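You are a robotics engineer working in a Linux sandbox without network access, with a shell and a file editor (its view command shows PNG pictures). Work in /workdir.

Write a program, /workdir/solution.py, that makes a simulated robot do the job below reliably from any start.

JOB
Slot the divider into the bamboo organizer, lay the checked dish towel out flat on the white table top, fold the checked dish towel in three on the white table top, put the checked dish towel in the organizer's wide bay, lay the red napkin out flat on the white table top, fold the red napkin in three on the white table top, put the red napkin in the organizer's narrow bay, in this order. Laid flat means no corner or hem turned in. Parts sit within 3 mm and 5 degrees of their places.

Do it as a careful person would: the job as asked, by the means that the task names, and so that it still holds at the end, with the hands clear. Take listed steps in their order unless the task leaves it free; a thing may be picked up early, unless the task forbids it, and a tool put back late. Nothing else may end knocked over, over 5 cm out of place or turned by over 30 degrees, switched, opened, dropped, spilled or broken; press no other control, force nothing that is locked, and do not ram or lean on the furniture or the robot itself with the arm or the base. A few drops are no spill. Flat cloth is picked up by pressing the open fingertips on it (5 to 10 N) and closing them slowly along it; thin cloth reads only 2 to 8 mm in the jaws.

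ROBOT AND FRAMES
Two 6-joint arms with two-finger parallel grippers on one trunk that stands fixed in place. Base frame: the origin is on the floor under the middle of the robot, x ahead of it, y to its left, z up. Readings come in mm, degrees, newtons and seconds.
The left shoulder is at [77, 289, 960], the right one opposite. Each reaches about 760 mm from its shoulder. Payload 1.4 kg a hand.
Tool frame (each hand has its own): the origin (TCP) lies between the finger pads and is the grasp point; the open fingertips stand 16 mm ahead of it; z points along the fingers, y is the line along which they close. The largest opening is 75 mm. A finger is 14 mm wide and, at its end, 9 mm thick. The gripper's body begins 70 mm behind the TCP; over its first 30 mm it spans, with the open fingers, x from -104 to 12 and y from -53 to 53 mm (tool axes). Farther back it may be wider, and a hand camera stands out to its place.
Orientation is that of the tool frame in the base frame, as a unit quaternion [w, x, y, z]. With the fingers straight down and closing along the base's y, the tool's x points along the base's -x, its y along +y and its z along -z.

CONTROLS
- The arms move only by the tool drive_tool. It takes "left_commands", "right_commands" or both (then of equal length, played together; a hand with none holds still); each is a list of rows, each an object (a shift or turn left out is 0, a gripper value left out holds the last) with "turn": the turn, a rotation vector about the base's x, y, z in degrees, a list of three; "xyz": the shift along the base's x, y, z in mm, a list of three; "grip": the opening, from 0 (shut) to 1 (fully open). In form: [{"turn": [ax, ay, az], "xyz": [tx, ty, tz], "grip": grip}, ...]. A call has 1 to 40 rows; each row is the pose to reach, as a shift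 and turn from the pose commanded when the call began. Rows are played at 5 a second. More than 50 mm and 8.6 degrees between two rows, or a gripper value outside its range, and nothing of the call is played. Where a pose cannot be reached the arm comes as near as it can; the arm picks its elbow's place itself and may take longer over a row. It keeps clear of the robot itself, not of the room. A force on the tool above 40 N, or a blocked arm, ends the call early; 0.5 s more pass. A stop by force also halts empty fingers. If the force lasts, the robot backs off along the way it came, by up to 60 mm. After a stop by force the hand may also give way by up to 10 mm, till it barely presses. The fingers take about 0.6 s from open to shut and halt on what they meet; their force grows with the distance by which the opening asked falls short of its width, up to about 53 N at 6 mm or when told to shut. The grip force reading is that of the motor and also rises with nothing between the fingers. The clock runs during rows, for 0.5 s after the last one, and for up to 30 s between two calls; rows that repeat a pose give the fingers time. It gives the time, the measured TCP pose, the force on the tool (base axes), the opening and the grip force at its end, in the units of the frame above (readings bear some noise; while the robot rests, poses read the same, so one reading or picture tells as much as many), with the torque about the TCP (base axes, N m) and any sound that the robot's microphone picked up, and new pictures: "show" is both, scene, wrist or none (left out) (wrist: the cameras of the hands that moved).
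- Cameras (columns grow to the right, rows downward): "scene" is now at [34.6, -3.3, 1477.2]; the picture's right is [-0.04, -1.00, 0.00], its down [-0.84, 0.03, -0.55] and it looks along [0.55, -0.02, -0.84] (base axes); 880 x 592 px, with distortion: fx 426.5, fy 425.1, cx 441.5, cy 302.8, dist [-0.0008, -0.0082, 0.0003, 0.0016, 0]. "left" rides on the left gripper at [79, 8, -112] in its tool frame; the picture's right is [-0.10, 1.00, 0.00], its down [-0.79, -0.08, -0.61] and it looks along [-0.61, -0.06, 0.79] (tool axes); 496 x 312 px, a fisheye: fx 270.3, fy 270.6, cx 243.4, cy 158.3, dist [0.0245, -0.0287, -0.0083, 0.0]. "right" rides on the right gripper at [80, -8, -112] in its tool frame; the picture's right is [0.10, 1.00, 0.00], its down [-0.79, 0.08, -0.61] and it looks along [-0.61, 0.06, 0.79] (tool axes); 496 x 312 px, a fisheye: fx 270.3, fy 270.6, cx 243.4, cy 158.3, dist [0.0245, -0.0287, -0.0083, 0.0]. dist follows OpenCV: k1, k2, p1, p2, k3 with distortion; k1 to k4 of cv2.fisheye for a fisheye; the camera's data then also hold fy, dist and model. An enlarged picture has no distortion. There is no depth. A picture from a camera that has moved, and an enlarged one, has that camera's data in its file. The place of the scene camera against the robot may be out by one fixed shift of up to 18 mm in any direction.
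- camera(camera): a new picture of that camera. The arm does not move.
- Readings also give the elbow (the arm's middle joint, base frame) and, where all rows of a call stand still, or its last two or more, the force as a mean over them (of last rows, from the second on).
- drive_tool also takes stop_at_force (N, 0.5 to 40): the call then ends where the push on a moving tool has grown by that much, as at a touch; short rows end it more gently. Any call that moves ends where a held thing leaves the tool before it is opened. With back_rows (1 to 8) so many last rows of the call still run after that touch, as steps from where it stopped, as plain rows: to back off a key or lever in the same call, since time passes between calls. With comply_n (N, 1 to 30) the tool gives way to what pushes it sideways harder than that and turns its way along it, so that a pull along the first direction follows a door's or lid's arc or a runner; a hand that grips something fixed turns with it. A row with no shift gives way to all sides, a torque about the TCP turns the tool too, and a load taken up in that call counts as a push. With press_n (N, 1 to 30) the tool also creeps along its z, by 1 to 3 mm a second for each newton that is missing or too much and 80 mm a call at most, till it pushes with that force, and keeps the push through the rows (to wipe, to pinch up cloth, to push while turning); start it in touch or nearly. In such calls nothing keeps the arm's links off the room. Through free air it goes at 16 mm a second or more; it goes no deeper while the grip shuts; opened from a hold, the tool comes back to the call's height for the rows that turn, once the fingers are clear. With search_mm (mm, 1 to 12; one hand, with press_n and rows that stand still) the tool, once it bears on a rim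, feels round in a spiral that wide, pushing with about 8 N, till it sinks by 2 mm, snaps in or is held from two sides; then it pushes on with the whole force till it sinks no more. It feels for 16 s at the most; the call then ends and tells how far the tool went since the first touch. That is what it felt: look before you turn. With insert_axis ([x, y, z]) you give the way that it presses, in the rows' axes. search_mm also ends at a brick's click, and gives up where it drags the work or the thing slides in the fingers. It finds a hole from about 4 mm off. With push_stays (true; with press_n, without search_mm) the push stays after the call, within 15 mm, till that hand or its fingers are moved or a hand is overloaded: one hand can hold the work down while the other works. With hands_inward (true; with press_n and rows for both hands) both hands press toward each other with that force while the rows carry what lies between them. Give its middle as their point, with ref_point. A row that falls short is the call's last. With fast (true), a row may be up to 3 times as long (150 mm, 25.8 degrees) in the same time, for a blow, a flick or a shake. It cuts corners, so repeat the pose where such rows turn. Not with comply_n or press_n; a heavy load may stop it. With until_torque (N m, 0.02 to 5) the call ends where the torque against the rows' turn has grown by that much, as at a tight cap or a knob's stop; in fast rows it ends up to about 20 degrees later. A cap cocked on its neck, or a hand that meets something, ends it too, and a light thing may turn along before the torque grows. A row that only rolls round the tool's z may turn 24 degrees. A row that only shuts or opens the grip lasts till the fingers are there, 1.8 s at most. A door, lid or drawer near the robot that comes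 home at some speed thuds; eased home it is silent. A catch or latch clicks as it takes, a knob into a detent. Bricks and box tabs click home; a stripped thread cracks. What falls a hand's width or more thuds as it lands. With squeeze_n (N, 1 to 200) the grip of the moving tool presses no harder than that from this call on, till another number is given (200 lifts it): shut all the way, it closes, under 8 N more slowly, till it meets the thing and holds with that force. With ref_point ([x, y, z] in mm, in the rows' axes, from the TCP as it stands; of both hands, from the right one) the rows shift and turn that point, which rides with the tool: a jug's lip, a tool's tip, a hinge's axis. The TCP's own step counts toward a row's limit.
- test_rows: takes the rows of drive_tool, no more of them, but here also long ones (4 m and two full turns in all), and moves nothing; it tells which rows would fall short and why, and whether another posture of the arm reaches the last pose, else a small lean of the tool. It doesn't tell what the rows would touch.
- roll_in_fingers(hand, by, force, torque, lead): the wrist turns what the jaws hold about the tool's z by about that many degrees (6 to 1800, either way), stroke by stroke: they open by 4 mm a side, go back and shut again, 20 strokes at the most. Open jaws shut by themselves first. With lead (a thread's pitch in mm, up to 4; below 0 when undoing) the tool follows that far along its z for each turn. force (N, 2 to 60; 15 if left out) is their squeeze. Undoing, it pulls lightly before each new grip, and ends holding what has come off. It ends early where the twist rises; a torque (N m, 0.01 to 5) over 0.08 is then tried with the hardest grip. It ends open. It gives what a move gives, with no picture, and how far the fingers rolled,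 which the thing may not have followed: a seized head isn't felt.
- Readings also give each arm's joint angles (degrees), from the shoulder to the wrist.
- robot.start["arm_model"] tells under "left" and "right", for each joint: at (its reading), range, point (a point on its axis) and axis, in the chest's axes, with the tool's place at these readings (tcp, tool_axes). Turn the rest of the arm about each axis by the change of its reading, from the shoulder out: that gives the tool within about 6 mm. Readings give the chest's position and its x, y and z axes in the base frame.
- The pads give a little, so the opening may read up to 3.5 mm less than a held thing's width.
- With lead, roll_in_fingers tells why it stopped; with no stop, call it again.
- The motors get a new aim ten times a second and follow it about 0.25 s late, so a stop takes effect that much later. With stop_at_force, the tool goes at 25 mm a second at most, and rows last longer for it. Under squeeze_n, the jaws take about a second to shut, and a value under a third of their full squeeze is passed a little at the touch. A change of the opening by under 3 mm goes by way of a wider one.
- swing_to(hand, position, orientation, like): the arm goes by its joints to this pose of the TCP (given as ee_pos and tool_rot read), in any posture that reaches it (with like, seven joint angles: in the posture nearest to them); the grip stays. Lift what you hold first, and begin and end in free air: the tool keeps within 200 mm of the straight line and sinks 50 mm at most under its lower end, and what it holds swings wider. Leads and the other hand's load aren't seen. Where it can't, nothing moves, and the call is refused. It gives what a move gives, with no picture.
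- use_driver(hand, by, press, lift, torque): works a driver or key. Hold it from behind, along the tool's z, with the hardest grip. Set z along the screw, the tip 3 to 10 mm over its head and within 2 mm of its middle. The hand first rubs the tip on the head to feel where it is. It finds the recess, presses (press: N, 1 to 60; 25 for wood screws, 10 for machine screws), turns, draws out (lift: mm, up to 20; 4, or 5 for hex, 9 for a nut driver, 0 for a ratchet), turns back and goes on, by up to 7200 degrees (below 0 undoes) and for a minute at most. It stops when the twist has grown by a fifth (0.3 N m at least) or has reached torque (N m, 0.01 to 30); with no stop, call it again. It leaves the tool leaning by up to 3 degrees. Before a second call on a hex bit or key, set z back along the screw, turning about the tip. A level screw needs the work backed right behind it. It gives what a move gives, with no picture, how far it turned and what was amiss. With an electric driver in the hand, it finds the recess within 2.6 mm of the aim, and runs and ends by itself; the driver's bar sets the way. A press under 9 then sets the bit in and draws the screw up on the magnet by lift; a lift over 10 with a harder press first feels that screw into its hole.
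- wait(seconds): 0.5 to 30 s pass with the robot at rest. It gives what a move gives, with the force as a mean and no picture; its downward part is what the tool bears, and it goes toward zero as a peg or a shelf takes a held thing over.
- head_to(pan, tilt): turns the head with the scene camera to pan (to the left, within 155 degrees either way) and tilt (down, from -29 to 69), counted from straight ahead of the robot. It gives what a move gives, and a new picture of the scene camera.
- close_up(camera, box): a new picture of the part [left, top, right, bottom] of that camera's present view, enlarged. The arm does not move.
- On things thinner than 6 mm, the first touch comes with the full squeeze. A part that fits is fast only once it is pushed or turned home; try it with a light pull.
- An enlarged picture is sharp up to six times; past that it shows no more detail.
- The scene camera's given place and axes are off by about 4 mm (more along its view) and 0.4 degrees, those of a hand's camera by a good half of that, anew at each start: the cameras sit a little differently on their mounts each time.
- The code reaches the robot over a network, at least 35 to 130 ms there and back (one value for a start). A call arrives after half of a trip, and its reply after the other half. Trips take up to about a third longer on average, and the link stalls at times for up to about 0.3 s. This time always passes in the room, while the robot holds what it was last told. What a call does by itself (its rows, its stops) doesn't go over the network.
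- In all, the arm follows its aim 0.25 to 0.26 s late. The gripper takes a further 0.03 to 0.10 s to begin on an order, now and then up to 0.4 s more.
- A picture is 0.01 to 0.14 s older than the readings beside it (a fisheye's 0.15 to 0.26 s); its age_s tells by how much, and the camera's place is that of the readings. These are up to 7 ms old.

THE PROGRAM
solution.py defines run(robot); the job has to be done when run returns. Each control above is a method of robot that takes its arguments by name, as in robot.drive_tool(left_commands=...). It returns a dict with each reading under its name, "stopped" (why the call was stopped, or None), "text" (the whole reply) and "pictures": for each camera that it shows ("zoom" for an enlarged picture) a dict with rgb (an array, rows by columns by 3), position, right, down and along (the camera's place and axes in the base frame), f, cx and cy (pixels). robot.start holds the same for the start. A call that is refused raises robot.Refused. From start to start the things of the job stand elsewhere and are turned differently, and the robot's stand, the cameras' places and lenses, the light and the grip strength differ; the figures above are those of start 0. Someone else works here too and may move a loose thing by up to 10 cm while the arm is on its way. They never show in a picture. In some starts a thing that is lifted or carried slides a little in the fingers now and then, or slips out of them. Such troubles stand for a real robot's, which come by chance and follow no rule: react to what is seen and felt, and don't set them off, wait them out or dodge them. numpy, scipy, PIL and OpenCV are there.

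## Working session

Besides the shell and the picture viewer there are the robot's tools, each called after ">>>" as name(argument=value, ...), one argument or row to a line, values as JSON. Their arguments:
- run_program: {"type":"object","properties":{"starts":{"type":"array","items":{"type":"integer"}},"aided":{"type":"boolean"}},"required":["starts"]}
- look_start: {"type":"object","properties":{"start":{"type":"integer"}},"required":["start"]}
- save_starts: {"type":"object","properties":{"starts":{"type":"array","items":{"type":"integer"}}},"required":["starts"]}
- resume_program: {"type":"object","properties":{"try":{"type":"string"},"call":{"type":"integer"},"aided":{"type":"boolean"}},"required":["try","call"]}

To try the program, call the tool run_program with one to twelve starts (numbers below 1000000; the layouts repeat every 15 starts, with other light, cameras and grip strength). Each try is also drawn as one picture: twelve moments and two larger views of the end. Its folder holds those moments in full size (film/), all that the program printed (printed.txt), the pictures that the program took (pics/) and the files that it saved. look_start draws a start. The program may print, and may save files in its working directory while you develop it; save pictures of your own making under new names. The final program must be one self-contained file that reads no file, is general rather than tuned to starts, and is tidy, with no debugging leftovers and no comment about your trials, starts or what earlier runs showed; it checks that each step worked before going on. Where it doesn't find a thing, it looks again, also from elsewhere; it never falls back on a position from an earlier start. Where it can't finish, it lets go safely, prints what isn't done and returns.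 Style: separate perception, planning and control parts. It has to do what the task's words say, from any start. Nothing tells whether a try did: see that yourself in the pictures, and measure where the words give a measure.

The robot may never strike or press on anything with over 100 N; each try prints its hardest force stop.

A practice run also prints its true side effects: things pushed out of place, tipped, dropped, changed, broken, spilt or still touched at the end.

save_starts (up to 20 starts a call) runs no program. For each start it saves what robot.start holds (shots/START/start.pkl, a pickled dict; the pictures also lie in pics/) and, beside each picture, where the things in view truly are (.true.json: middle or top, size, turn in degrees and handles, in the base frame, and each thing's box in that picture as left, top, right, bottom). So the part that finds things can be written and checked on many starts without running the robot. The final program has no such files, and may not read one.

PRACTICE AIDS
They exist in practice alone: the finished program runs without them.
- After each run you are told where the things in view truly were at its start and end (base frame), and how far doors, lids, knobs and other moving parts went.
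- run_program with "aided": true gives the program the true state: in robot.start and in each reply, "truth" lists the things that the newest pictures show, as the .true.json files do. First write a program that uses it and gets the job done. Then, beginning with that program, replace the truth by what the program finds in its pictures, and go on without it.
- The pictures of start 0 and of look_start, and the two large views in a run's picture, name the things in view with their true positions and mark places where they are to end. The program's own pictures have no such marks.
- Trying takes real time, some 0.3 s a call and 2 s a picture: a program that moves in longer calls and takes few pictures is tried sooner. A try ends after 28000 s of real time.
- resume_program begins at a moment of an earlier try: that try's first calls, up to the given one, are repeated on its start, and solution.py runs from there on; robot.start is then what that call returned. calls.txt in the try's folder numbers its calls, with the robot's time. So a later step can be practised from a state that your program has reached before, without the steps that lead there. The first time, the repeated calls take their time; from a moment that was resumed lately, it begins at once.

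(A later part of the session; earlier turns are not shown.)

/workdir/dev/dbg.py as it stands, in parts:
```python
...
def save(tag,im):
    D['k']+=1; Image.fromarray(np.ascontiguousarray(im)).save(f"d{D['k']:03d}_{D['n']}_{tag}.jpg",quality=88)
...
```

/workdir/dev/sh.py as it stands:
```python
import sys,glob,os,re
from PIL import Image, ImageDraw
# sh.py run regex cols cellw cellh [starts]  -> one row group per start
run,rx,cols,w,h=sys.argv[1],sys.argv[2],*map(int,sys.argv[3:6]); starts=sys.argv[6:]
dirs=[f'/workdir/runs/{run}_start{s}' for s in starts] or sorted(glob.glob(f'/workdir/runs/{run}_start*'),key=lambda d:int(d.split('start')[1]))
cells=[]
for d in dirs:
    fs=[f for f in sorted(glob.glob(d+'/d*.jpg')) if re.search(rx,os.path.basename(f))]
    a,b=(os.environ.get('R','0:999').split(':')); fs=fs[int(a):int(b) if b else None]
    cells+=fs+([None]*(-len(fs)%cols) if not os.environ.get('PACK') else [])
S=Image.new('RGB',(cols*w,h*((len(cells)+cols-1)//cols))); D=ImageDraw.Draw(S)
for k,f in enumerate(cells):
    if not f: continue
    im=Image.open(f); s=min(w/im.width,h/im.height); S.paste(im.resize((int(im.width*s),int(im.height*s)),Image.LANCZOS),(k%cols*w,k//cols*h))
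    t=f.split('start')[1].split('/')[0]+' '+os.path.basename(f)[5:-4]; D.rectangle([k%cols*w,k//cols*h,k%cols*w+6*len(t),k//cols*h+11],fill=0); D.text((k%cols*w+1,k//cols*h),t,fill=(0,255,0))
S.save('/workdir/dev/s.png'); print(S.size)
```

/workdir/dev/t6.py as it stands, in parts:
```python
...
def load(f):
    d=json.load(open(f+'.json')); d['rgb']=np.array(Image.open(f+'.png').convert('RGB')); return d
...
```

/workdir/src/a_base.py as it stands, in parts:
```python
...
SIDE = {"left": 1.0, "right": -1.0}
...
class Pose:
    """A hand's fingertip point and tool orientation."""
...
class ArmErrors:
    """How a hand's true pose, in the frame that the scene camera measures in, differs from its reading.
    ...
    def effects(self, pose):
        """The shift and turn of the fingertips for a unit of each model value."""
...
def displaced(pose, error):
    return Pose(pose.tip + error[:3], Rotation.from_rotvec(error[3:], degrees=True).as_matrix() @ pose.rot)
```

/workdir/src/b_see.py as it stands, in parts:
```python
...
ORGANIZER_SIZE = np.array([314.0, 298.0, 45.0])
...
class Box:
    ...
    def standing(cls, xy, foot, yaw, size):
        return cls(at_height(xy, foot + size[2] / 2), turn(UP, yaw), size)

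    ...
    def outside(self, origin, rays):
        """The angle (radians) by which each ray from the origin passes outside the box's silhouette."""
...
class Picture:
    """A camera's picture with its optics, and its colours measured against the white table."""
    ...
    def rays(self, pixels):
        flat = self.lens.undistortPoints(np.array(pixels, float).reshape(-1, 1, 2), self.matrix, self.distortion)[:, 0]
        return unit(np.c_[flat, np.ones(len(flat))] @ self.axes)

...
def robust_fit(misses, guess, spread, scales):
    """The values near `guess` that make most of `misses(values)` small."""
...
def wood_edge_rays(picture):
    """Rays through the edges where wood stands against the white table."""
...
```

```bash
cd /workdir; for k in 1 2 3 11 12 13 14; do echo "== $k"; grep -E "pinch |look|Setback|Error|!|gap" runs/012_start$k/log.txt | grep -v -E "^ +(raise|if|File)" | sed -E 's/che cover//; s/ c \[.*sides/ sides/' | cut -c1-190; done; python3 dev/sh.py 012 look 4 300 230 1 2 11 12 13 14
```

```text
== 1
[20 t=26] look  0.29 sides [247.  169.8] yaw -78.51 | true [[371, 108, 741], [403, -46, 741], [545, -16, 748], [517, 165, 743]] 799.0
[20 t=26] gap 19.01
[30 t=50] pinch right [415. -41.] yaw 80 27 shift [-2. 12.] like 0.86 z 6.4 roll -1.15 -2.03 err [6.  2.9] open 2.0 2.0
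[40 t=63] pinch left [388. 100.] yaw -32 27 shift [7. 2.] like 0.78 z 3.33 roll 0.49 1.79 err [ 5.7 -3.1] open 1.9 1.8
[64 t=93] look  1.03 sides [387.2 274.4] yaw -89.15 | true [[339, 253, 741], [341, -131, 741], [597, -121, 754], [589, 249, 758]] 758.0
[64 t=93] gap 248.69
[70 t=105] pinch right [ 351. -126.] yaw 91 27 shift [-3. 24.] like 0.64 z 1.55 roll -0.5 -0.5 err [1.6 1.4] open 2.2 2.2
[82 t=135] pinch left [349. 234.] yaw -97 27 shift [-7. -7.] like 0.94 z 1.02 roll 0.26 1.27 err [-0.4 -0.5] open 0.1 0.1
[92 t=157]    ! stopped in row 4 (left hand): the held thing left the tool; the commanded pose is now the measured one
[92 t=157] pinch left [349. 234.] yaw -97 27 shift [-17.  -8.] like 0.93 z 0.44 roll 0.29 1.42 err [ 0.4 -2.1] open 0.3 0.0
[101 t=178] pinch left [349. 234.] yaw -97 27 shift [ 2. -7.] like 0.9 z 0.38 roll -0.12 1.93 err [0.4 0.5] open 0.0 0.0
    else: raise Setback('pinch')
<run_path>.Setback: pinch
== 2
[20 t=26] look  0.29 sides [247.3 170. ] yaw -78.68 | true [[371, 108, 741], [403, -46, 741], [545, -16, 748], [517, 165, 743]] 799.0
[20 t=26] gap 20.98
[28 t=39] pinch right [425. -39.] yaw 78 27 shift [ 1. 13.] like 0.88 z 6.72 roll -0.79 -1.49 err [7.1 0.8] open 1.7 1.9
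[40 t=53] pinch left [400. 105.] yaw -35 27 shift [-3.  1.] like 0.72 z 1.36 roll 0.38 3.73 err [ 6.3 -2.7] open 2.7 2.2
[62 t=81] look  1.03 sides [392.7 270.5] yaw 86.16 | true [[329, -112, 741], [584, -115, 751], [599, 261, 757], [353, 271, 741]] 759.0
[62 t=81] gap 252.44
[70 t=94] pinch right [ 349. -106.] yaw 84 27 shift [1. 5.] like 0.96 z 1.47 roll -0.7 -1.73 err [4.8 4.7] open 1.8 1.8
[82 t=110] pinch left [371. 255.] yaw -97 27 shift [-19.  -7.] like 0.8 z -0.15 roll 0.4 1.46 err [ 1.6 -1.5] open 5.4 2.0
[103 t=134] look  1.01 sides [385.2 275.6] yaw -89.01 | true [[336, 247, 750], [348, -136, 741], [607, -126, 741], [581, 243, 744]] 760.0
[103 t=134] gap 243.92
[113 t=150] pinch right [ 366. -126.] yaw 91 27 shift [-1. 24.] like 0.68 z 1.24 roll -0.34 -1.81 err [2.8 2.3] open 2.3 2.2
[124 t=164] pinch left [355. 227.] yaw -86 27 shift [-18. -12.] like 0.8 z 0.53 roll 0.98 1.87 err [ 5.5 -2. ] open 1.8 1.8
[145 t=189] look  1.02 sides [389.  274.3] yaw -86.3 | true [[334, 224, 741], [360, -162, 741], [619, -132, 745], [589, 240, 741]] 755.0
== 3
[20 t=25] look  0.29 sides [245.8 170.3] yaw -77.81 | true [[371, 108, 741], [403, -46, 741], [545, -16, 748], [517, 165, 743]] 799.0
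[20 t=25] gap 11.65
[23 t=32]    ! stopped in row 4 (right hand): the force on the tool passed its limit at 50 N (the readings are from after the stop); the commanded pose is now the measured one
<run_path>.Setback: stopped in row 4 (right hand): the force on the tool passed its limit at 50 N (the readings are from after the stop); the commanded pose is now the measured one
== 11
[20 t=26] look  0.29 sides [248.  170.1] yaw -78.87 | true [[371, 108, 741], [403, -46, 741], [545, -16, 748], [517, 165, 743]] 799.0
[20 t=26] gap 25.58
[30 t=41] pinch right [409. -38.] yaw 80 27 shift [-1. 24.] like 0.8 z 12.73 roll -1.05 -0.73 err [ 5.  -2.1] open 1.5 1.5
[39 t=52] pinch left [383. 110.] yaw -36 27 shift [-8. -5.] like 0.75 z 9.68 roll 0.63 1.75 err [14.6 -7.8] open 2.2 2.5
[63 t=82] look  1.01 sides [393.  271.4] yaw 81.39 | true [[315, -101, 741], [578, -119, 744], [623, 246, 741], [367, 280, 741]] 753.0
[63 t=82] gap 260.47
[69 t=93] pinch right [320. -94.] yaw 80 27 shift [-4. 14.] like 0.97 z 3.54 roll -0.6 -0.6 err [4.6 2.9] open 2.0 2.1
[81 t=109] pinch left [372. 273.] yaw -104 27 shift [-6.  1.] like 0.85 z -2.84 roll -0.32 -1.2 err [-0.5 -1.7] open 0.0 0.0
[91 t=120] pinch left [372. 273.] yaw -104 27 shift [-6.  0.] like 0.84 z -0.69 roll -0.16 -1.94 err [ 0.4 -1.4] open 0.0 0.0
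[100 t=131] pinch left [372. 273.] yaw -104 27 shift [-6. -2.] like 0.87 z 0.68 roll 0.46 -1.32 err [ 0.7 -0. ] open 0.0 0.0
    else: raise Setback('pinch')
<run_path>.Setback: pinch
== 12
[20 t=26] look  0.29 sides [247.5 169.5] yaw -78.33 | true [[371, 108, 741], [403, -46, 741], [545, -16, 748], [517, 165, 743]] 799.0
[20 t=26] gap 16.69
[28 t=38] pinch right [428. -31.] yaw 78 27 shift [-4. 11.] like 0.79 z 4.98 roll -1.6 -2.05 err [7.8 5.7] open 2.6 2.6
[37 t=60] pinch left [402. 108.] yaw -33 27 shift [2. 1.] like 0.75 z 2.91 roll 0.42 1.53 err [ 6.5 -4. ] open 4.3 4.1
[61 t=94] look  1.03 sides [388.4 271.9] yaw 88.87 | true [[337, 259, 741], [329, -125, 741], [580, -125, 760], [592, 256, 744]] 760.0
[61 t=94] gap 242.19
[69 t=112] pinch right [ 351. -109.] yaw 88 27 shift [-6.  6.] like 0.83 z -0.03 roll -0.65 -0.95 err [2.6 3.1] open 2.3 2.3
[80 t=133] pinch left [358. 243.] yaw -98 27 shift [ -6. -12.] like 0.94 z 0.39 roll -0.17 0.89 err [ 1.  -1.1] open 2.0 2.0
[101 t=156] look  0.9 sides [386.8 246.6] yaw -88.86 | true [[324, 236, 747], [336, -148, 741], [564, -132, 745], [555, 239, 742]] 758.0
[101 t=156] gap 235.22
[107 t=178] pinch right [ 358. -131.] yaw 90 27 shift [18. 11.] like 0.23 z 1.05 roll 0.31 0.31 err [-0.4  0.1] open 2.8 2.8
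[117 t=196] pinch left [339. 212.] yaw -89 27 shift [ -3. -10.] like 0.93 z 0.51 roll 0.23 0.91 err [ 1.1 -2.4] open 2.4 2.4
[138 t=220] look  0.9 sides [388.7 242.4] yaw -81.41 | true [[330, 212, 741], [394, -166, 741], [611, -128, 741], [555, 247, 741]] 762.0
== 13
[20 t=25] look  0.29 sides [247.1 169.7] yaw -78.34 | true [[371, 108, 741], [403, -46, 741], [545, -16, 748], [517, 165, 743]] 799.0
[20 t=25] gap 14.96
[26 t=35] pinch right [405. -33.] yaw 32 27 shift [0. 1.] like 0.94 z 2.06 roll 0.01 0.01 err [-1.6 -0.2] open 1.8 1.9
[38 t=49] pinch left [380. 111.] yaw 7 27 shift [5. 7.] like 0.93 z 0.59 roll -0.07 -0.85 err [1.8 0. ] open 2.8 2.7
[60 t=75] look  1.03 sides [388.9 274.2] yaw 82.48 | true [[329, -94, 741], [585, -120, 759], [642, 256, 742], [385, 288, 741]] 759.0
[60 t=75] gap 233.81
[70 t=88] pinch right [330. -82.] yaw 34 27 shift [-3. -1.] like 0.98 z 0.31 roll -0.08 0.05 err [ 0.6 -0.9] open 1.7 1.7
[80 t=101] pinch left [382. 277.] yaw -57 27 shift [-11. -20.] like 0.81 z 0.87 roll -0.01 -0.37 err [-0.8 -1.5] open 1.3 1.3
[101 t=124] look  1.0 sides [386.8 275.2] yaw -85.46 | true [[293, 227, 741], [334, -158, 741], [581, -131, 754], [541, 240, 749]] 754.0
[101 t=124] gap 231.92
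[104 t=129]    ! stopped in row 3 (right hand): the force on the tool passed its limit at 45 N (the readings are from after the stop); the commanded pose is now the measured one
<run_path>.Setback: stopped in row 3 (right hand): the force on the tool passed its limit at 45 N (the readings are from after the stop); the commanded pose is now the measured one
== 14
[20 t=26] look  0.3 sides [247.9 170. ] yaw -78.89 | true [[371, 108, 741], [403, -46, 741], [545, -16, 748], [517, 165, 743]] 799.0
[20 t=26] gap 17.52
[26 t=36] pinch right [413. -17.] yaw 55 27 shift [ 2. -3.] like 0.87 z -2.36 roll -0.04 -0.04 err [-0.8  0.5] open 1.6 1.6
[38 t=51] pinch left [387. 125.] yaw -10 27 shift [-6.  0.] like 0.86 z -3.53 roll 0.54 -0.13 err [-0.  -0.3] open 2.1 2.1
[62 t=80] look  1.03 sides [392.2 274.3] yaw 84.66 | true [[324, -89, 741], [584, -102, 753], [616, 270, 749], [356, 292, 741]] 753.0
[62 t=80] gap 236.96
[72 t=94] pinch right [332. -61.] yaw 58 27 shift [ 3. -3.] like 0.98 z -1.75 roll -0.42 0.02 err [ 0.4 -0.8] open 1.9 1.9
[84 t=110] pinch left [364. 297.] yaw -78 27 shift [-20. -17.] like 0.57 z -1.04 roll -0.13 -0.26 err [ 1.2 -0.1] open 1.9 2.0
[94 t=126]    ! stopped in row 17 (left hand): the held thing left the tool; the commanded pose is now the measured one
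<run_path>.Setback: the held thing slipped out
(1200, 1380)
```

View /workdir/dev/s.png

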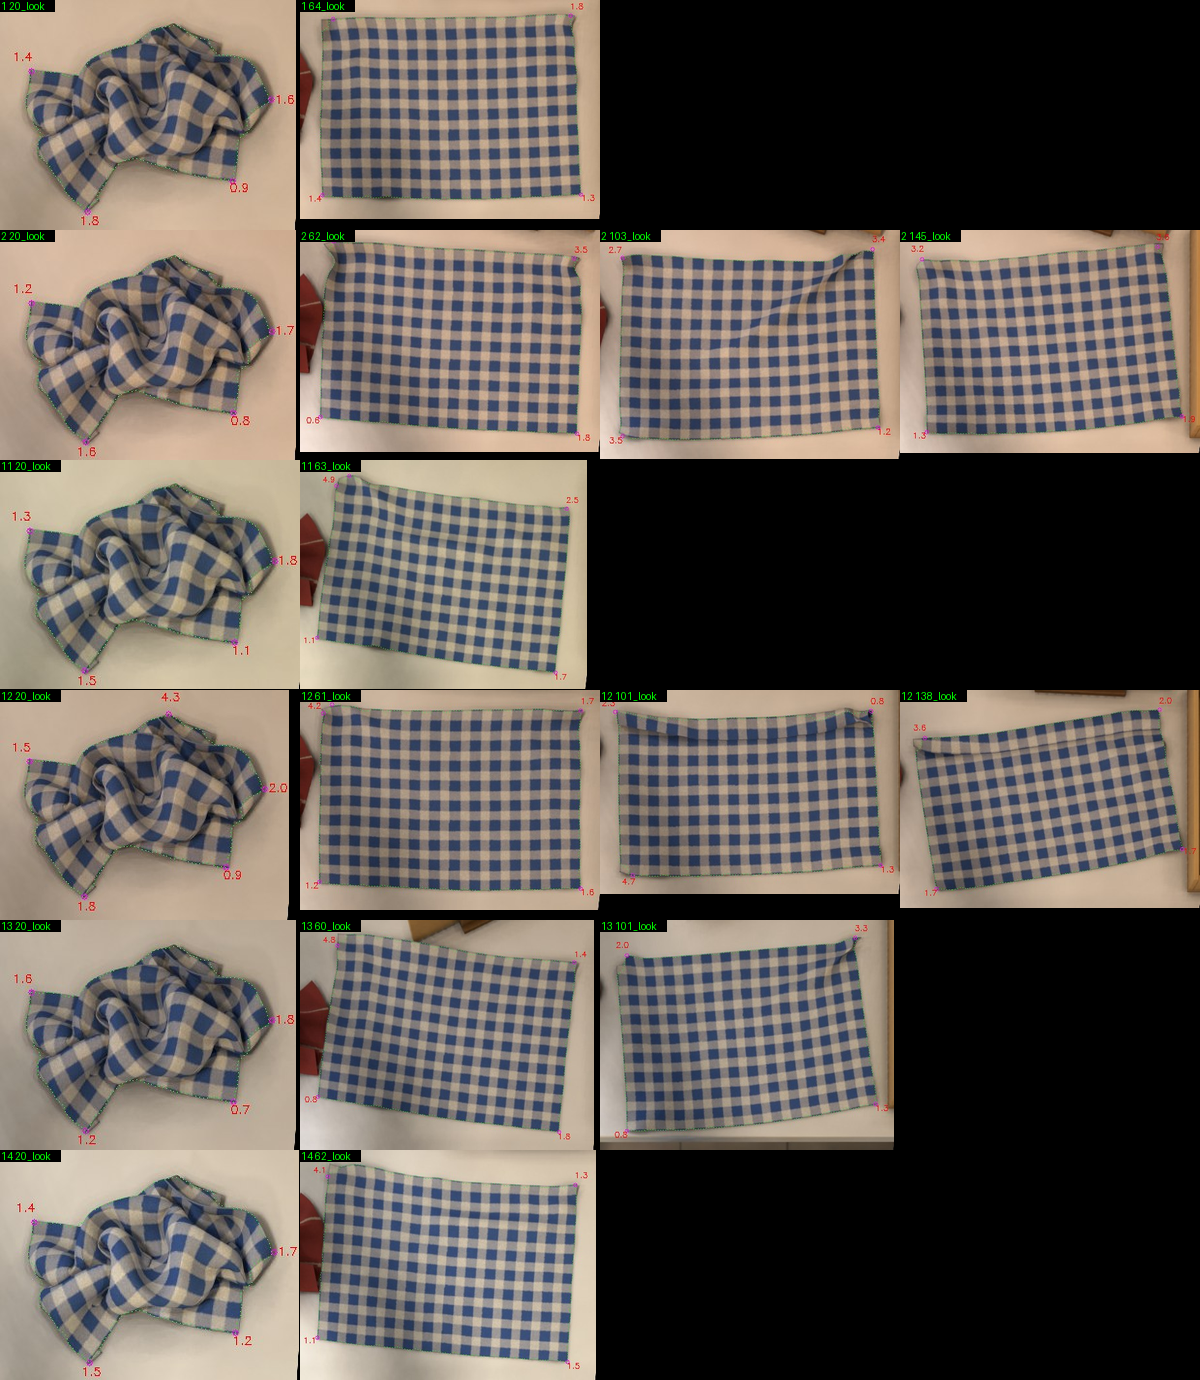

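```bash
cd /workdir; R=0:16 python3 dev/sh.py 012 'held|down|open|up[lr]' 8 235 160 1 2 12 13 14; grep -E "span|laid" runs/012_start{2,13}/log.txt | cut -d: -f2 | head -36 | paste - - -; cat runs/012_start1/calls.txt | sed -n 20,42p | tr '\n' ';'
```

```text
(1880, 1600)
[43 t=58]    span 211 210 pull 1.1	[44 t=60]    span 246 247 pull 2.3	[45 t=61]    span 281 279 pull 0.1
[46 t=63]    span 316 316 pull 1.7	[47 t=64]    span 348 338 pull 6.7	[48 t=66]    span 356 344 pull 10.6
[51 t=73] laid [576.  225.5 746.3] [ 578.9 -113.   748.7]	[85 t=115]    span 345 348 pull 2.1	[86 t=116]    span 348 351 pull 0.8
[87 t=117]    span 356 357 pull 0.8	[88 t=118]    span 364 363 pull 2.3	[89 t=119]    span 372 374 pull 1.2
[92 t=126] laid [581.4 244.4 747. ] [ 577.9 -128.5  750.4]	[127 t=169]    span 345 343 pull 3.2	[128 t=170]    span 348 349 pull -0.4
[129 t=171]    span 356 357 pull 1.5	[130 t=173]    span 364 361 pull 0.5	[131 t=174]    span 372 370 pull 2.4
[134 t=181] laid [578.9 239.7 747.1] [ 572.  -129.3  740.1]	[41 t=54]    span 225 226 pull 2.5	[42 t=55]    span 260 260 pull 2.1
[43 t=57]    span 295 294 pull 1.3	[44 t=58]    span 330 327 pull 4.1	[45 t=60]    span 348 336 pull 5.0
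[46 t=61]    span 356 344 pull 10.8	[49 t=68] laid [557.3 230.  753.7] [ 557.  -108.3  752.8]	[83 t=106]    span 345 346 pull 2.7
[84 t=107]    span 348 349 pull 2.0	[85 t=108]    span 356 356 pull 2.8	[86 t=109]    span 364 364 pull 1.8
[87 t=110]    span 372 374 pull 2.4	[90 t=117] laid [557.2 246.9 753.5] [ 559.8 -120.1  755.9]	
20 26.2 s close_up;21 31.0 s drive_tool;22 31.1 s camera;23 32.5 s drive_tool;24 33.7 s drive_tool;25 34.6 s drive_tool;26 35.6 s drive_tool;27 36.6 s drive_tool;28 37.5 s drive_tool;29 49.1 s drive_tool;30 50.5 s drive_tool;31 50.6 s camera;32 51.8 s drive_tool;33 55.3 s drive_tool;34 55.4 s camera;35 56.8 s drive_tool;36 58.0 s drive_tool;37 59.0 s drive_tool;38 59.9 s drive_tool;39 61.7 s drive_tool;40 63.1 s drive_tool;41 63.1 s camera;42 66.4 s drive_tool;
```

View /workdir/dev/s.png

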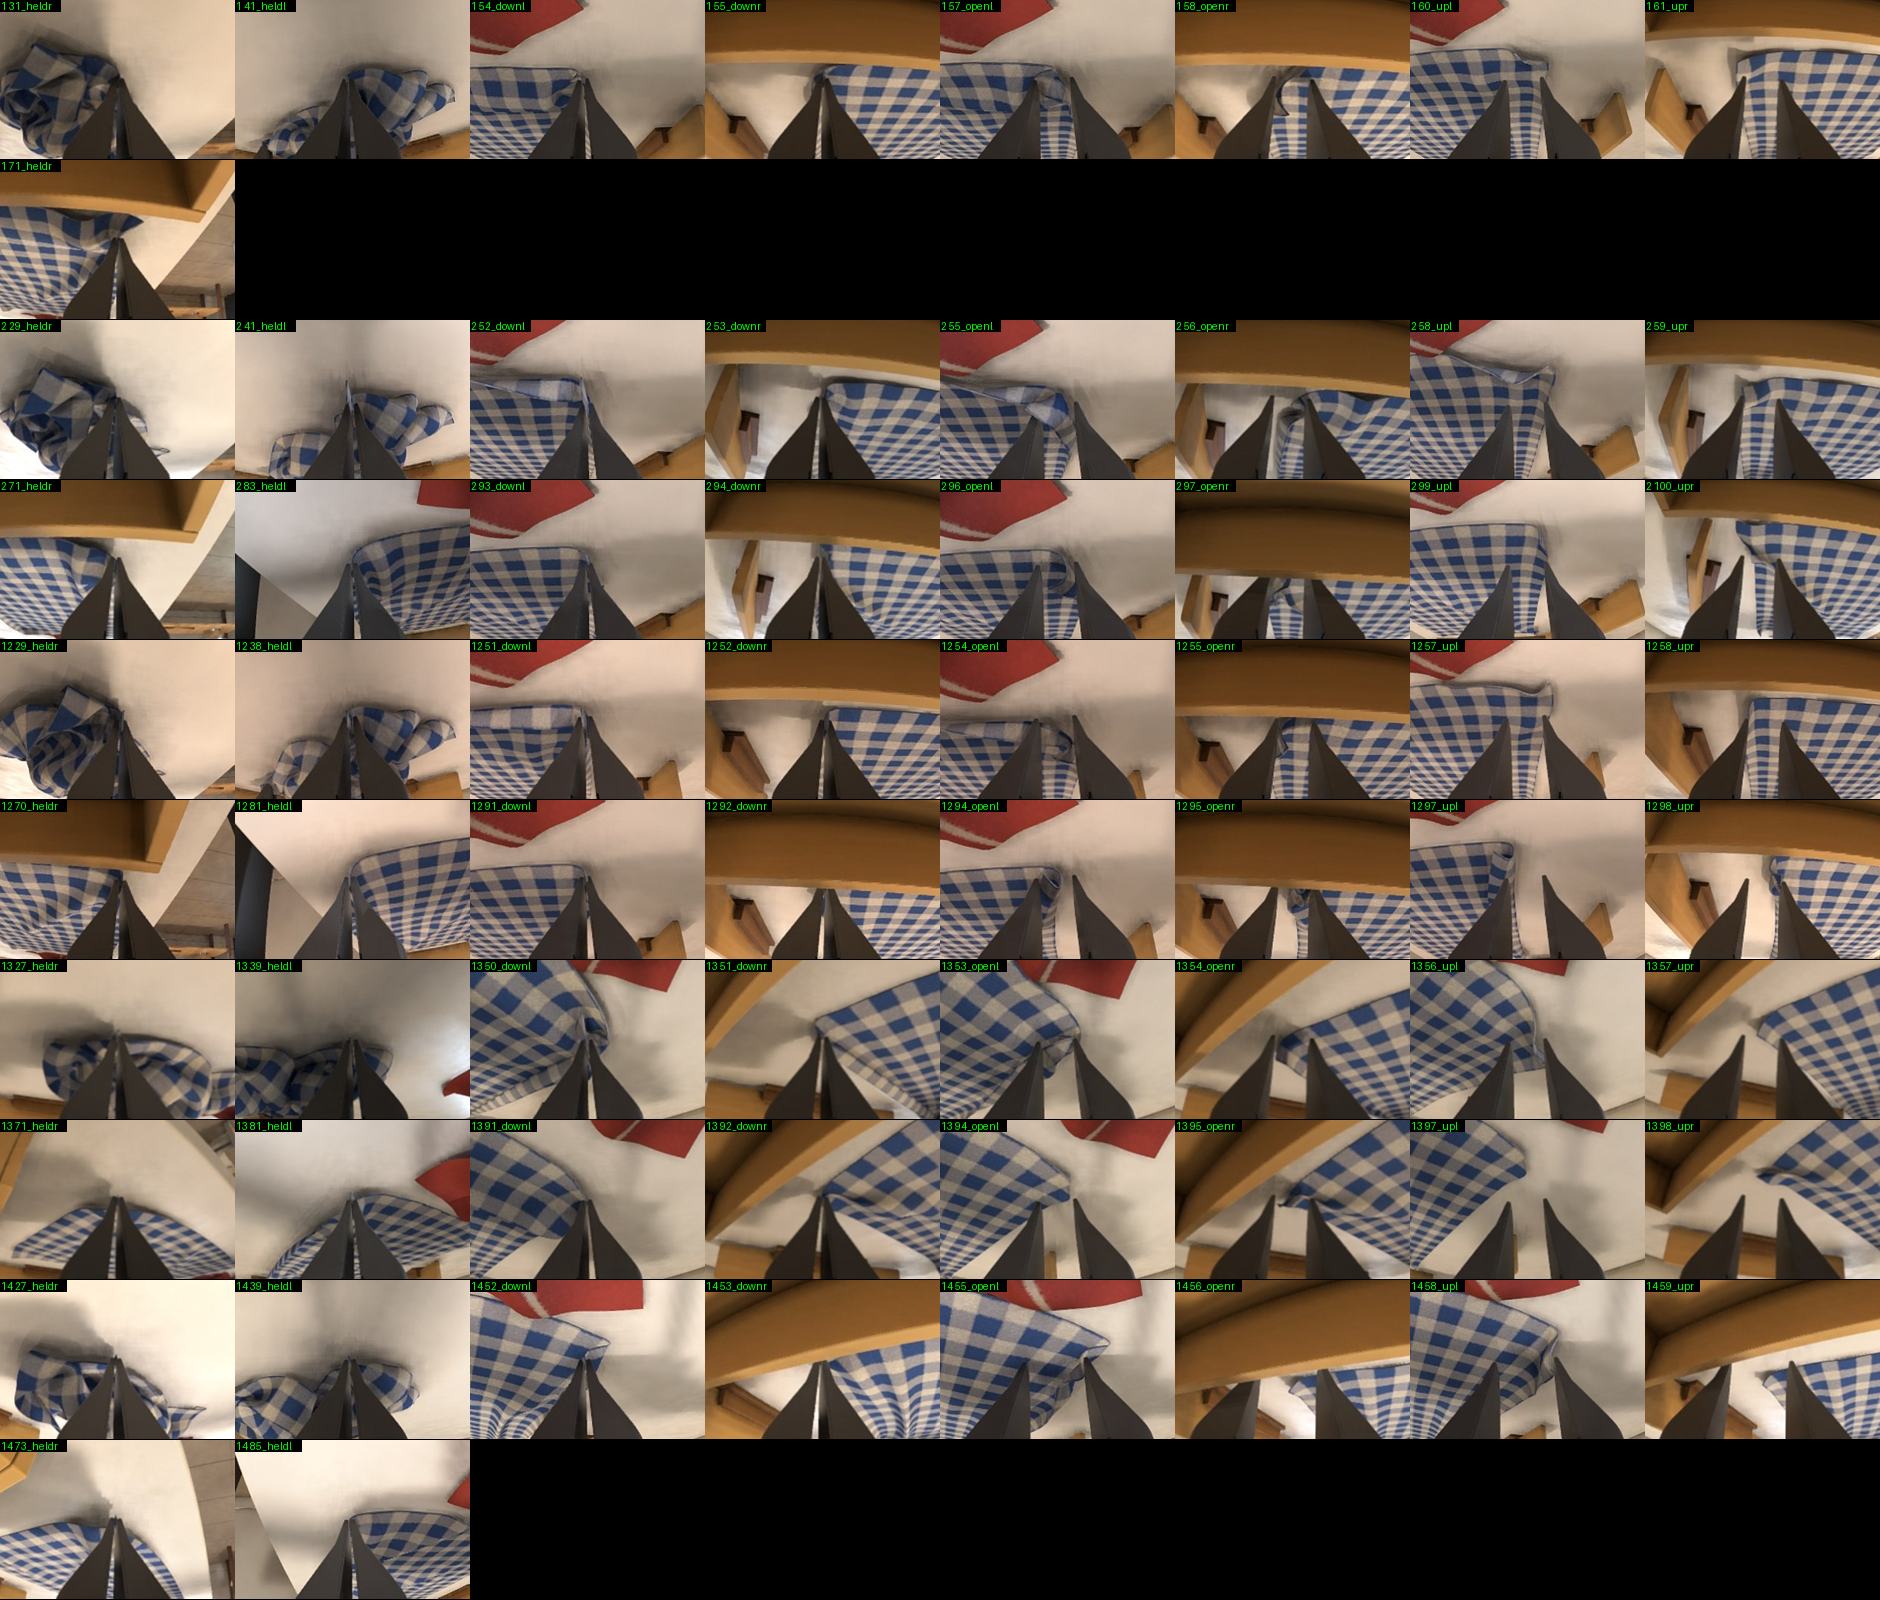

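```bash
cd /workdir; cat > dev/cal3.py <<'E'
import os,sys,pickle; os.environ['OPENBLAS_NUM_THREADS']='1'
exec(open('src/a_base.py').read()+open('src/b_see.py').read())
np.set_printoptions(precision=1,suppress=True,linewidth=220)
def readpose(st,h):
    q=st[h+'_tool_rot']; M=Rotation.from_quat([*q[1:],q[0]]).as_matrix(); return Pose(np.array(st[h+'_ee_pos'])+16*M[:,2],M)
org=Box.standing([485,-322],740,0,ORGANIZER_SIZE)
def basis(h,p):
    J=ArmErrors(h).effects(p); Jr=J[:,:6].copy(); Jr[:3]=0
    return np.c_[J,Jr,np.eye(6)[:,3:],np.eye(6)[:,3:]@p.rot]
MOD={'joint':[1,1,1,3,2,3]+[3]*3+[2]*3+[0]*6+[0]*3+[.3]*3,
 'tiprot':[0]*6+[4]*3+[2]*3+[1,0,0,3,2,3]+[0]*3+[.3]*3,
 'baserot':[0]*6+[4]*3+[2]*3+[0]*6+[3]*3+[.3]*3,
 'toolrot':[0]*6+[4]*3+[2]*3+[0]*6+[0]*3+[3]*3,
 'all':[.5,.5,.5,1,1,1]+[4]*3+[2]*3+[1,0,0,2,2,2]+[2]*3+[1]*3}
def miss(v,x):
    t=displaced(v['p'],x); return np.degrees(org.outside(t.tip+t.rot@v['o'],v['r']@t.rot.T))
def fit(V,S):
    S=np.array(S,float); k=S>0
    return k,robust_fit(lambda t:np.concatenate([miss(v,v['J'][:,k]@t) for v in V]),np.zeros(k.sum()),S[k],(2,.7,.25))
if __name__=='__main__':
  for k in (14,0,6):
    rec=pickle.load(open(f'runs/011_start{k}/rec.pkl','rb'))
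    for h in SIDE:
        V=[]
        for r in rec:
            if r['tag']=='view' and r['hand']==h:
                pic=Picture(r['pic']); p=readpose(r['st'],h); rays=wood_edge_rays(pic); rays=rays[np.abs(org.outside(pic.origin,rays))<0.14]
                V.append(dict(p=p,o=(pic.origin-p.tip)@p.rot,r=rays@p.rot,J=basis(h,p),q=np.array(r['st'][h+'_joint angles'])))
        for m,S in MOD.items():
            kk,t=fit(V,S); e=[np.percentile(np.abs(miss(v,v['J'][:,kk]@t)),45)*4.7 for v in V]
            print(k,h,m.ljust(8),round(np.mean(e),2),t)
        out=[]
        for v in V:
            x0=v['J'][:,kk]@t; x=robust_fit(lambda x:miss(v,x),x0,np.array([4,4,4,.7,.7,.7]),(.5,.15)); out.append((v['p'],v['q'],x))
        pickle.dump([(p.tip,p.rot,q,x) for p,q,x in out],open(f'dev/err_{k}_{h}.pkl','wb'))
        if k==14 or h=='right' and k==6:
            for p,q,x in out: print('      ',q[[0,1,3,4,5,6]].round(),x)
E
time python3 dev/cal3.py
```

```text
14 left joint    0.64 [ 0.3  0.9 -0.6  3.1  0.4  0.5  8.2  0.9 -3.3 -3.4 -0.1 -0.7 -0.1 -0.1  0. ]
14 left tiprot   0.88 [  4.3   9.8 -15.4  -0.9  -1.2  -3.7   2.    3.6  -0.3   2.1   0.1  -0.5   0. ]
14 left baserot  1.36 [  1.8   9.2 -15.4  -1.3   0.8  -4.7   3.    2.5   0.8  -0.1  -1.    0.9]
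14 left toolrot  2.19 [ -5.3  11.7 -17.6  -6.2   1.7  -2.7  -0.4   2.3  -0.4]
14 left all      0.6 [ 0.1  0.6 -0.1  2.6 -0.1  0.  10.2  3.4 -4.2 -2.6 -0.6 -0.6  0.2 -0.2  0.1  0.7  1.   0.2  0.6  0.2 -0.6  0.2]
       [48. 32. 53. 85. 90. -2.] [ 6.1 10.5 -5.8  2.6  1.5 -0.2]
       [50. 44. 38. 69. 90. -1.] [ 2.8 11.1 -7.2  3.3  1.6  0.1]
       [ 46.  54.  43.  72.  88. -13.] [ 4.  10.3 -6.5  2.7  1.8 -0.3]
       [ 39.  62.  29.  77.  91. -41.] [ 1.8 10.6 -9.7  2.1  2.4 -0.2]
       [50. 44. 66. 60. 91.  4.] [ 6.4 11.5 -8.4  2.8  1.7 -0. ]
       [ 41.  59.  42.  51.  76. -24.] [  3.    9.2 -11.4   2.4   2.    0. ]
       [ 29.  39.  56.  76.  79. -45.] [ 0.9  8.3 -6.9  1.7  2.5  0. ]
       [ 39.  -1. 108.  54.  83. -21.] [ 4.1  9.5 -7.5  2.2  1.9  0.2]
       [57. 42. 69. 29. 95.  6.] [  7.3  10.2 -13.6   3.2   1.1   0.4]
       [ 29.  62.  34.  70.  82. -61.] [  0.2   8.6 -10.3   1.8   2.7   0. ]
       [53. 47. 54. 80. 90. 23.] [ 6.6 11.8 -5.4  2.8  1.4 -0.1]
       [48. 33. 52. 85. 90. -1.] [ 5.8 10.3 -6.6  2.7  1.7 -0.3]
14 right joint    0.93 [  0.    0.5  -0.5  -4.1  -0.3  -0.2 -17.6   2.4   0.1  -3.1   1.3  -1.1  -0.2  -0.6  -0. ]
14 right tiprot   1.36 [-3.5  5.4  1.2 -4.7  1.9  3.6 -0.7 -5.6 -0.8 -0.8  0.2 -0.1 -0. ]
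14 right baserot  3.32 [-2.7 -0.4  2.6 -6.8  3.   4.5  0.  -5.2 -0.1  0.4  0.2 -0.1]
14 right toolrot  4.8 [20.3  3.4  3.4  7.8 -1.5  5.2 -0.1 -2.9  0.5]
14 right all      0.76 [  0.3   0.7  -0.6  -2.8  -1.    0.  -12.9   2.7   2.2  -2.5   1.3   0.9  -0.2  -1.8   0.6  -0.8   0.1   0.4  -0.9  -0.3  -0.7  -0.2]
       [-4.  9. 86. 84. 90. -3.] [ 5.9  1.1 -0.6 -0.2 -4.6  0.3]
       [-3. 23. 69. 74. 90. -3.] [ 3.6  2.4  3.2 -0.5 -4.9 -0. ]
       [-2. 38. 46. 70. 89. -2.] [ 3.9  3.6  4.9 -0.4 -4.8 -0.1]
       [-3. 38. 68. 74. 90. -2.] [ 3.8  2.  -2.3 -0.1 -4.8  0.1]
       [11. 27. 87. 67. 90. 40.] [ 4.4  3.4 -2.9  0.6 -5.   0.4]
       [ 26.  40.  53.  85. 100.  86.] [ 2.2  7.   1.2  1.5 -4.4  0.1]
       [ 20.  44.  67.  69.  91. 100.] [ 2.9  5.3 -0.3  0.7 -4.4  0.2]
       [34. 27. 87. 66. 90. 85.] [ 3.6 10.8 -1.6  1.8 -4.3 -0. ]
       [12. 45. 33. 88. 89. 73.] [ 8.8  9.6 15.9  0.2 -6.5 -0.2]
       [-22.  23.  80.  73.  81. -62.] [ 4.  -3.7 -0.1 -1.2 -4.   0.9]
       [  3.  38.  74.  68.  90. -68.] [ 1.   6.5 -1.   0.8 -4.4  0.6]
       [-8. 40. 69. 71. 90. 62.] [ 4.  -2.1 -3.  -1.1 -4.4  0.5]
       [ -5. -20. 136.  38.  88.  -4.] [ 4.6  0.5  7.  -0.6 -4.8 -0. ]
       [-4.  9. 86. 84. 89. -5.] [ 5.8  0.5 -0.8 -0.2 -4.6  0.2]
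0 left joint    0.58 [ 0.8  0.9  0.6  1.9 -1.8 -6.1  8.5  4.9  3.3 -2.   2.7 -5.2 -0.3 -0.3 -0.1]
0 left tiprot   0.89 [  2.9  10.9 -11.6   1.2  -1.8  -6.2   2.7   3.5  -2.6  -4.3   0.   -0.6  -0. ]
0 left baserot  1.32 [  0.6   9.4 -12.3  -1.1   3.5  -0.6  -0.3   6.3   5.1  -0.4  -0.9  -0.4]
0 left toolrot  2.92 [-10.7   9.9 -11.8  -2.1   5.7  -7.4   1.3   1.8  -7.6]
0 left all      0.59 [ 0.5  0.8  0.7  1.7 -1.5 -1.1  8.8  6.1  3.5 -1.5 -0.7 -5.2  0.2  0.3 -0.9 -3.9  0.6 -0.7  0.6  0.2 -0.5 -1. ]
0 right joint    0.4 [ 0.1  0.2 -0.1 -1.3 -0.6  0.6 -4.2  2.4 -0.3 -1.3 -0.1 -0.9  0.1 -0.4  0. ]
0 right tiprot   0.43 [ 0.2  2.5  1.3 -1.6  0.9  2.  -0.4 -1.7 -0.7  0.2  0.3 -0.2  0. ]
0 right baserot  0.78 [ 0.3  0.9  2.5 -1.   1.9  3.  -0.3 -1.9 -0.7  0.6  0.2 -0. ]
0 right toolrot  1.14 [ 7.7 -0.3  3.9  4.2 -0.2  4.5  0.1 -1.3  0.6]
0 right all      0.36 [ 0.1  0.3 -0.2 -0.6 -0.6  0.2 -3.2  2.5  0.8 -1.9  1.1  0.2 -0.1 -0.5 -0.3  0.1  0.4 -0.6 -0.3  0.4 -0.2  0. ]
6 left joint    0.98 [-0.2  1.2  0.2  2.4  2.  -0.9  8.8  1.   1.8 -4.2  1.3 -3.1 -0.5 -0.1 -0. ]
6 left tiprot   1.36 [  5.6  11.7 -15.8  -1.3  -1.8  -3.9   1.9   3.9   1.1   1.   -0.2  -0.6   0. ]
6 left baserot  1.72 [  3.7  11.7 -14.5  -1.8  -0.6  -4.3   4.    1.8   1.9  -0.2  -1.    0.6]
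6 left toolrot  2.64 [ -0.3  11.6 -13.6  -1.8   1.5  -5.4  -2.3   3.1  -1.2]
6 left all      0.87 [ 0.3  0.8  0.6  2.5  0.1 -0.3 11.2  1.5  0.9 -3.4 -0.4 -2.4 -0.1 -0.6  1.1 -0.8  1.8 -0.5 -0.3  0.  -0.9 -0.2]
6 right joint    0.48 [-0.2  0.1 -0.1  2.9  0.5  1.7 12.5 -0.2 -4.3  0.5 -0.  -4.7 -0.3 -0.5  0. ]
6 right tiprot   0.97 [ 1.1 -3.2 -9.3  0.5  0.5 -9.3  0.5  3.4  0.8  2.2 -0.7 -0.9  0. ]
6 right baserot  1.83 [ -3.7  -5.1  -8.9  -1.2   3.5 -10.1   1.2   2.9  -1.3  -0.5  -1.2   0.5]
6 right toolrot  2.25 [-11.8   2.  -10.6  -5.4   1.6  -9.3  -0.5   0.5   2. ]
6 right all      0.42 [-0.1  0.2 -0.1  3.2  0.   0.5 12.2  0.3 -4.1 -0.   1.7 -4.4 -0.1  0.3  0.6  0.8  0.  -0.9 -0.3 -0.1 -0.3  0.2]
       [-4. 10. 86. 84. 90. -3.] [-0.2  2.   4.5  1.3  2.3 -2. ]
       [-3. 22. 68. 75. 89. -3.] [-5.3  2.6  0.8  1.2  2.3 -1.9]
       [-3. 38. 46. 70. 89. -3.] [-5.   2.6 -2.3  1.5  2.4 -1.6]
       [-2. 38. 68. 74. 90. -2.] [-3.5  2.1  2.3  0.9  1.9 -1.9]
       [12. 26. 87. 67. 90. 41.] [ 0.6 -1.8  0.2 -0.4  2.6 -1.7]
       [ 26.  39.  54.  85. 100.  86.] [ 1.2 -5.8 -0.1 -0.7  2.1 -2.1]
       [ 20.  45.  66.  70.  90. 100.] [ 1.8 -4.6 -1.7 -1.1  2.6 -1.9]
       [34. 26. 87. 67. 90. 85.] [ 3.8 -6.8 -1.3 -1.6  2.3 -2.3]
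       [13. 44. 37. 84. 89. 72.] [-0.7 -1.9  0.5  0.3  2.3 -1.8]
       [-22.  21.  82.  72.  82. -62.] [-1.6  3.5 -0.3  2.6  2.5 -1.4]
       [  3.  38.  72.  69.  90. -68.] [-3.3  0.5 -0.6  1.   2.5 -1.7]
       [-8. 40. 70. 70. 90. 61.] [ 1.6  3.   0.1  1.   2.5 -1.6]
       [ -6. -20. 137.  39.  88.  -4.] [-2.6  2.6 -4.   1.9  2.3 -1.5]
       [-4.  9. 86. 84. 89. -4.] [-0.5  1.6  4.4  1.3  2.3 -2.2]
real	0m20.717s
user	0m19.512s
sys	0m1.133s
```

```bash
cd /workdir; grep -E "cal|org" runs/012_start*/log.txt | cut -c10-130; python3 - <<'E'
from PIL import Image
import glob
fs=[f for k in (3,11) for f in sorted(glob.glob(f'runs/012_start{k}/pics/*png')) if ('left' in f or 'right' in f) and '/000' not in f][:]
fs=[f for f in fs if 'start3' in f][:7]+[None]+[f for f in fs if 'start11' in f][:8]
S=Image.new('RGB',(4*400,4*252))
for i,f in enumerate(fs):
    if f: S.paste(Image.open(f).resize((400,252)),(i%4*400,i//4*252))
S.save('dev/s.png')
E
```

```text
start1/log.txt:[4 t=3] org [ 485.2 -329.4  764.7] 0.0 742.19
start1/log.txt:[11 t=16] cal left [-1.3  0.  -0.4 -0.7  1.8 -1.3  4.   3.6  1.3  0.3  0.9 -0.2]
start1/log.txt:[18 t=26] cal right [-0.5 -0.1 -0.7  2.4 -0.3 -2.3  2.6  1.  -0.5 -0.3  1.7 -0.4]
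start1/log.txt:[101 t=178] Traceback (most recent call last):
start11/log.txt:[4 t=3] org [ 479.1 -323.   761.3] -0.32 738.81
start11/log.txt:[11 t=16] cal left [-0.1  1.9 -0.8  2.6  1.3 -0.5 -5.4  7.8  7.5 -1.6 -1.3  0.4]
start11/log.txt:[18 t=26] cal right [ 0.2  0.  -1.4  5.7 -0.4  0.2 10.1  7.5  2.9  0.3  2.3 -1.1]
start11/log.txt:[100 t=131] Traceback (most recent call last):
start12/log.txt:[4 t=4] org [ 492.3 -324.   761.9] 0.04 739.44
start12/log.txt:[11 t=16] cal left [-0.3 -0.  -0.3  0.  -1.6  0.8 11.3  6.8 -2.3  0.3  1.8 -0. ]
start12/log.txt:[18 t=26] cal right [ 0.1 -0.6 -0.1 -1.3 -1.3 -1.6 -2.9  7.  -1.5  0.6  0.3 -0.2]
start13/log.txt:[4 t=3] org [ 474.8 -321.4  764.4] 0.03 741.94
start13/log.txt:[11 t=15] cal left [-1.2  0.5 -0.5 -0.  -0.  -1.1 -2.6 16.3  1.3  1.5  1.2 -0.8]
start13/log.txt:[18 t=25] cal right [ -0.4  -0.1  -0.   -0.4   0.    3.9 -14.7   1.6   1.5   0.    0.6  -0. ]
start14/log.txt:[4 t=4] org [ 480.9 -305.8  768.8] -0.27 746.32
start14/log.txt:[11 t=16] cal left [ 0.   0.5 -0.3  2.7  0.2  0.5  7.  17.3  0.2  0.6  0.5 -0.3]
start14/log.txt:[18 t=26] cal right [ -0.4  -0.6  -0.7  -3.1  -0.9  -0.2 -19.1  20.6  -1.    0.3   1.   -0.6]
start14/log.txt:[94 t=126] Traceback (most recent call last):
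start2/log.txt:[4 t=4] org [ 493.4 -327.7  763.5] -0.15 740.97
start2/log.txt:[11 t=16] cal left [-1.   1.8 -0.9  1.8  3.6  6.   7.9 -2.6  2.9 -2.4 -0.9  0.9]
start2/log.txt:[18 t=26] cal right [-0.3 -0.5 -0.4 -2.4 -0.4  1.3 -4.6  2.   2.2  0.5  0.4 -0.3]
start3/log.txt:[4 t=3] org [ 484.8 -311.9  770. ] -0.13 747.45
start3/log.txt:[11 t=15] cal left [-0.7  0.1 -0.3 -0.1 -1.3  0.3  6.9 22.9  4.6  2.2  1.2 -1.2]
start3/log.txt:[18 t=25] cal right [ 1.5 -0.2 -2.   4.7 -0.3 -1.3 15.6 17.1 16.1 -0.5  2.4 -1.9]
```

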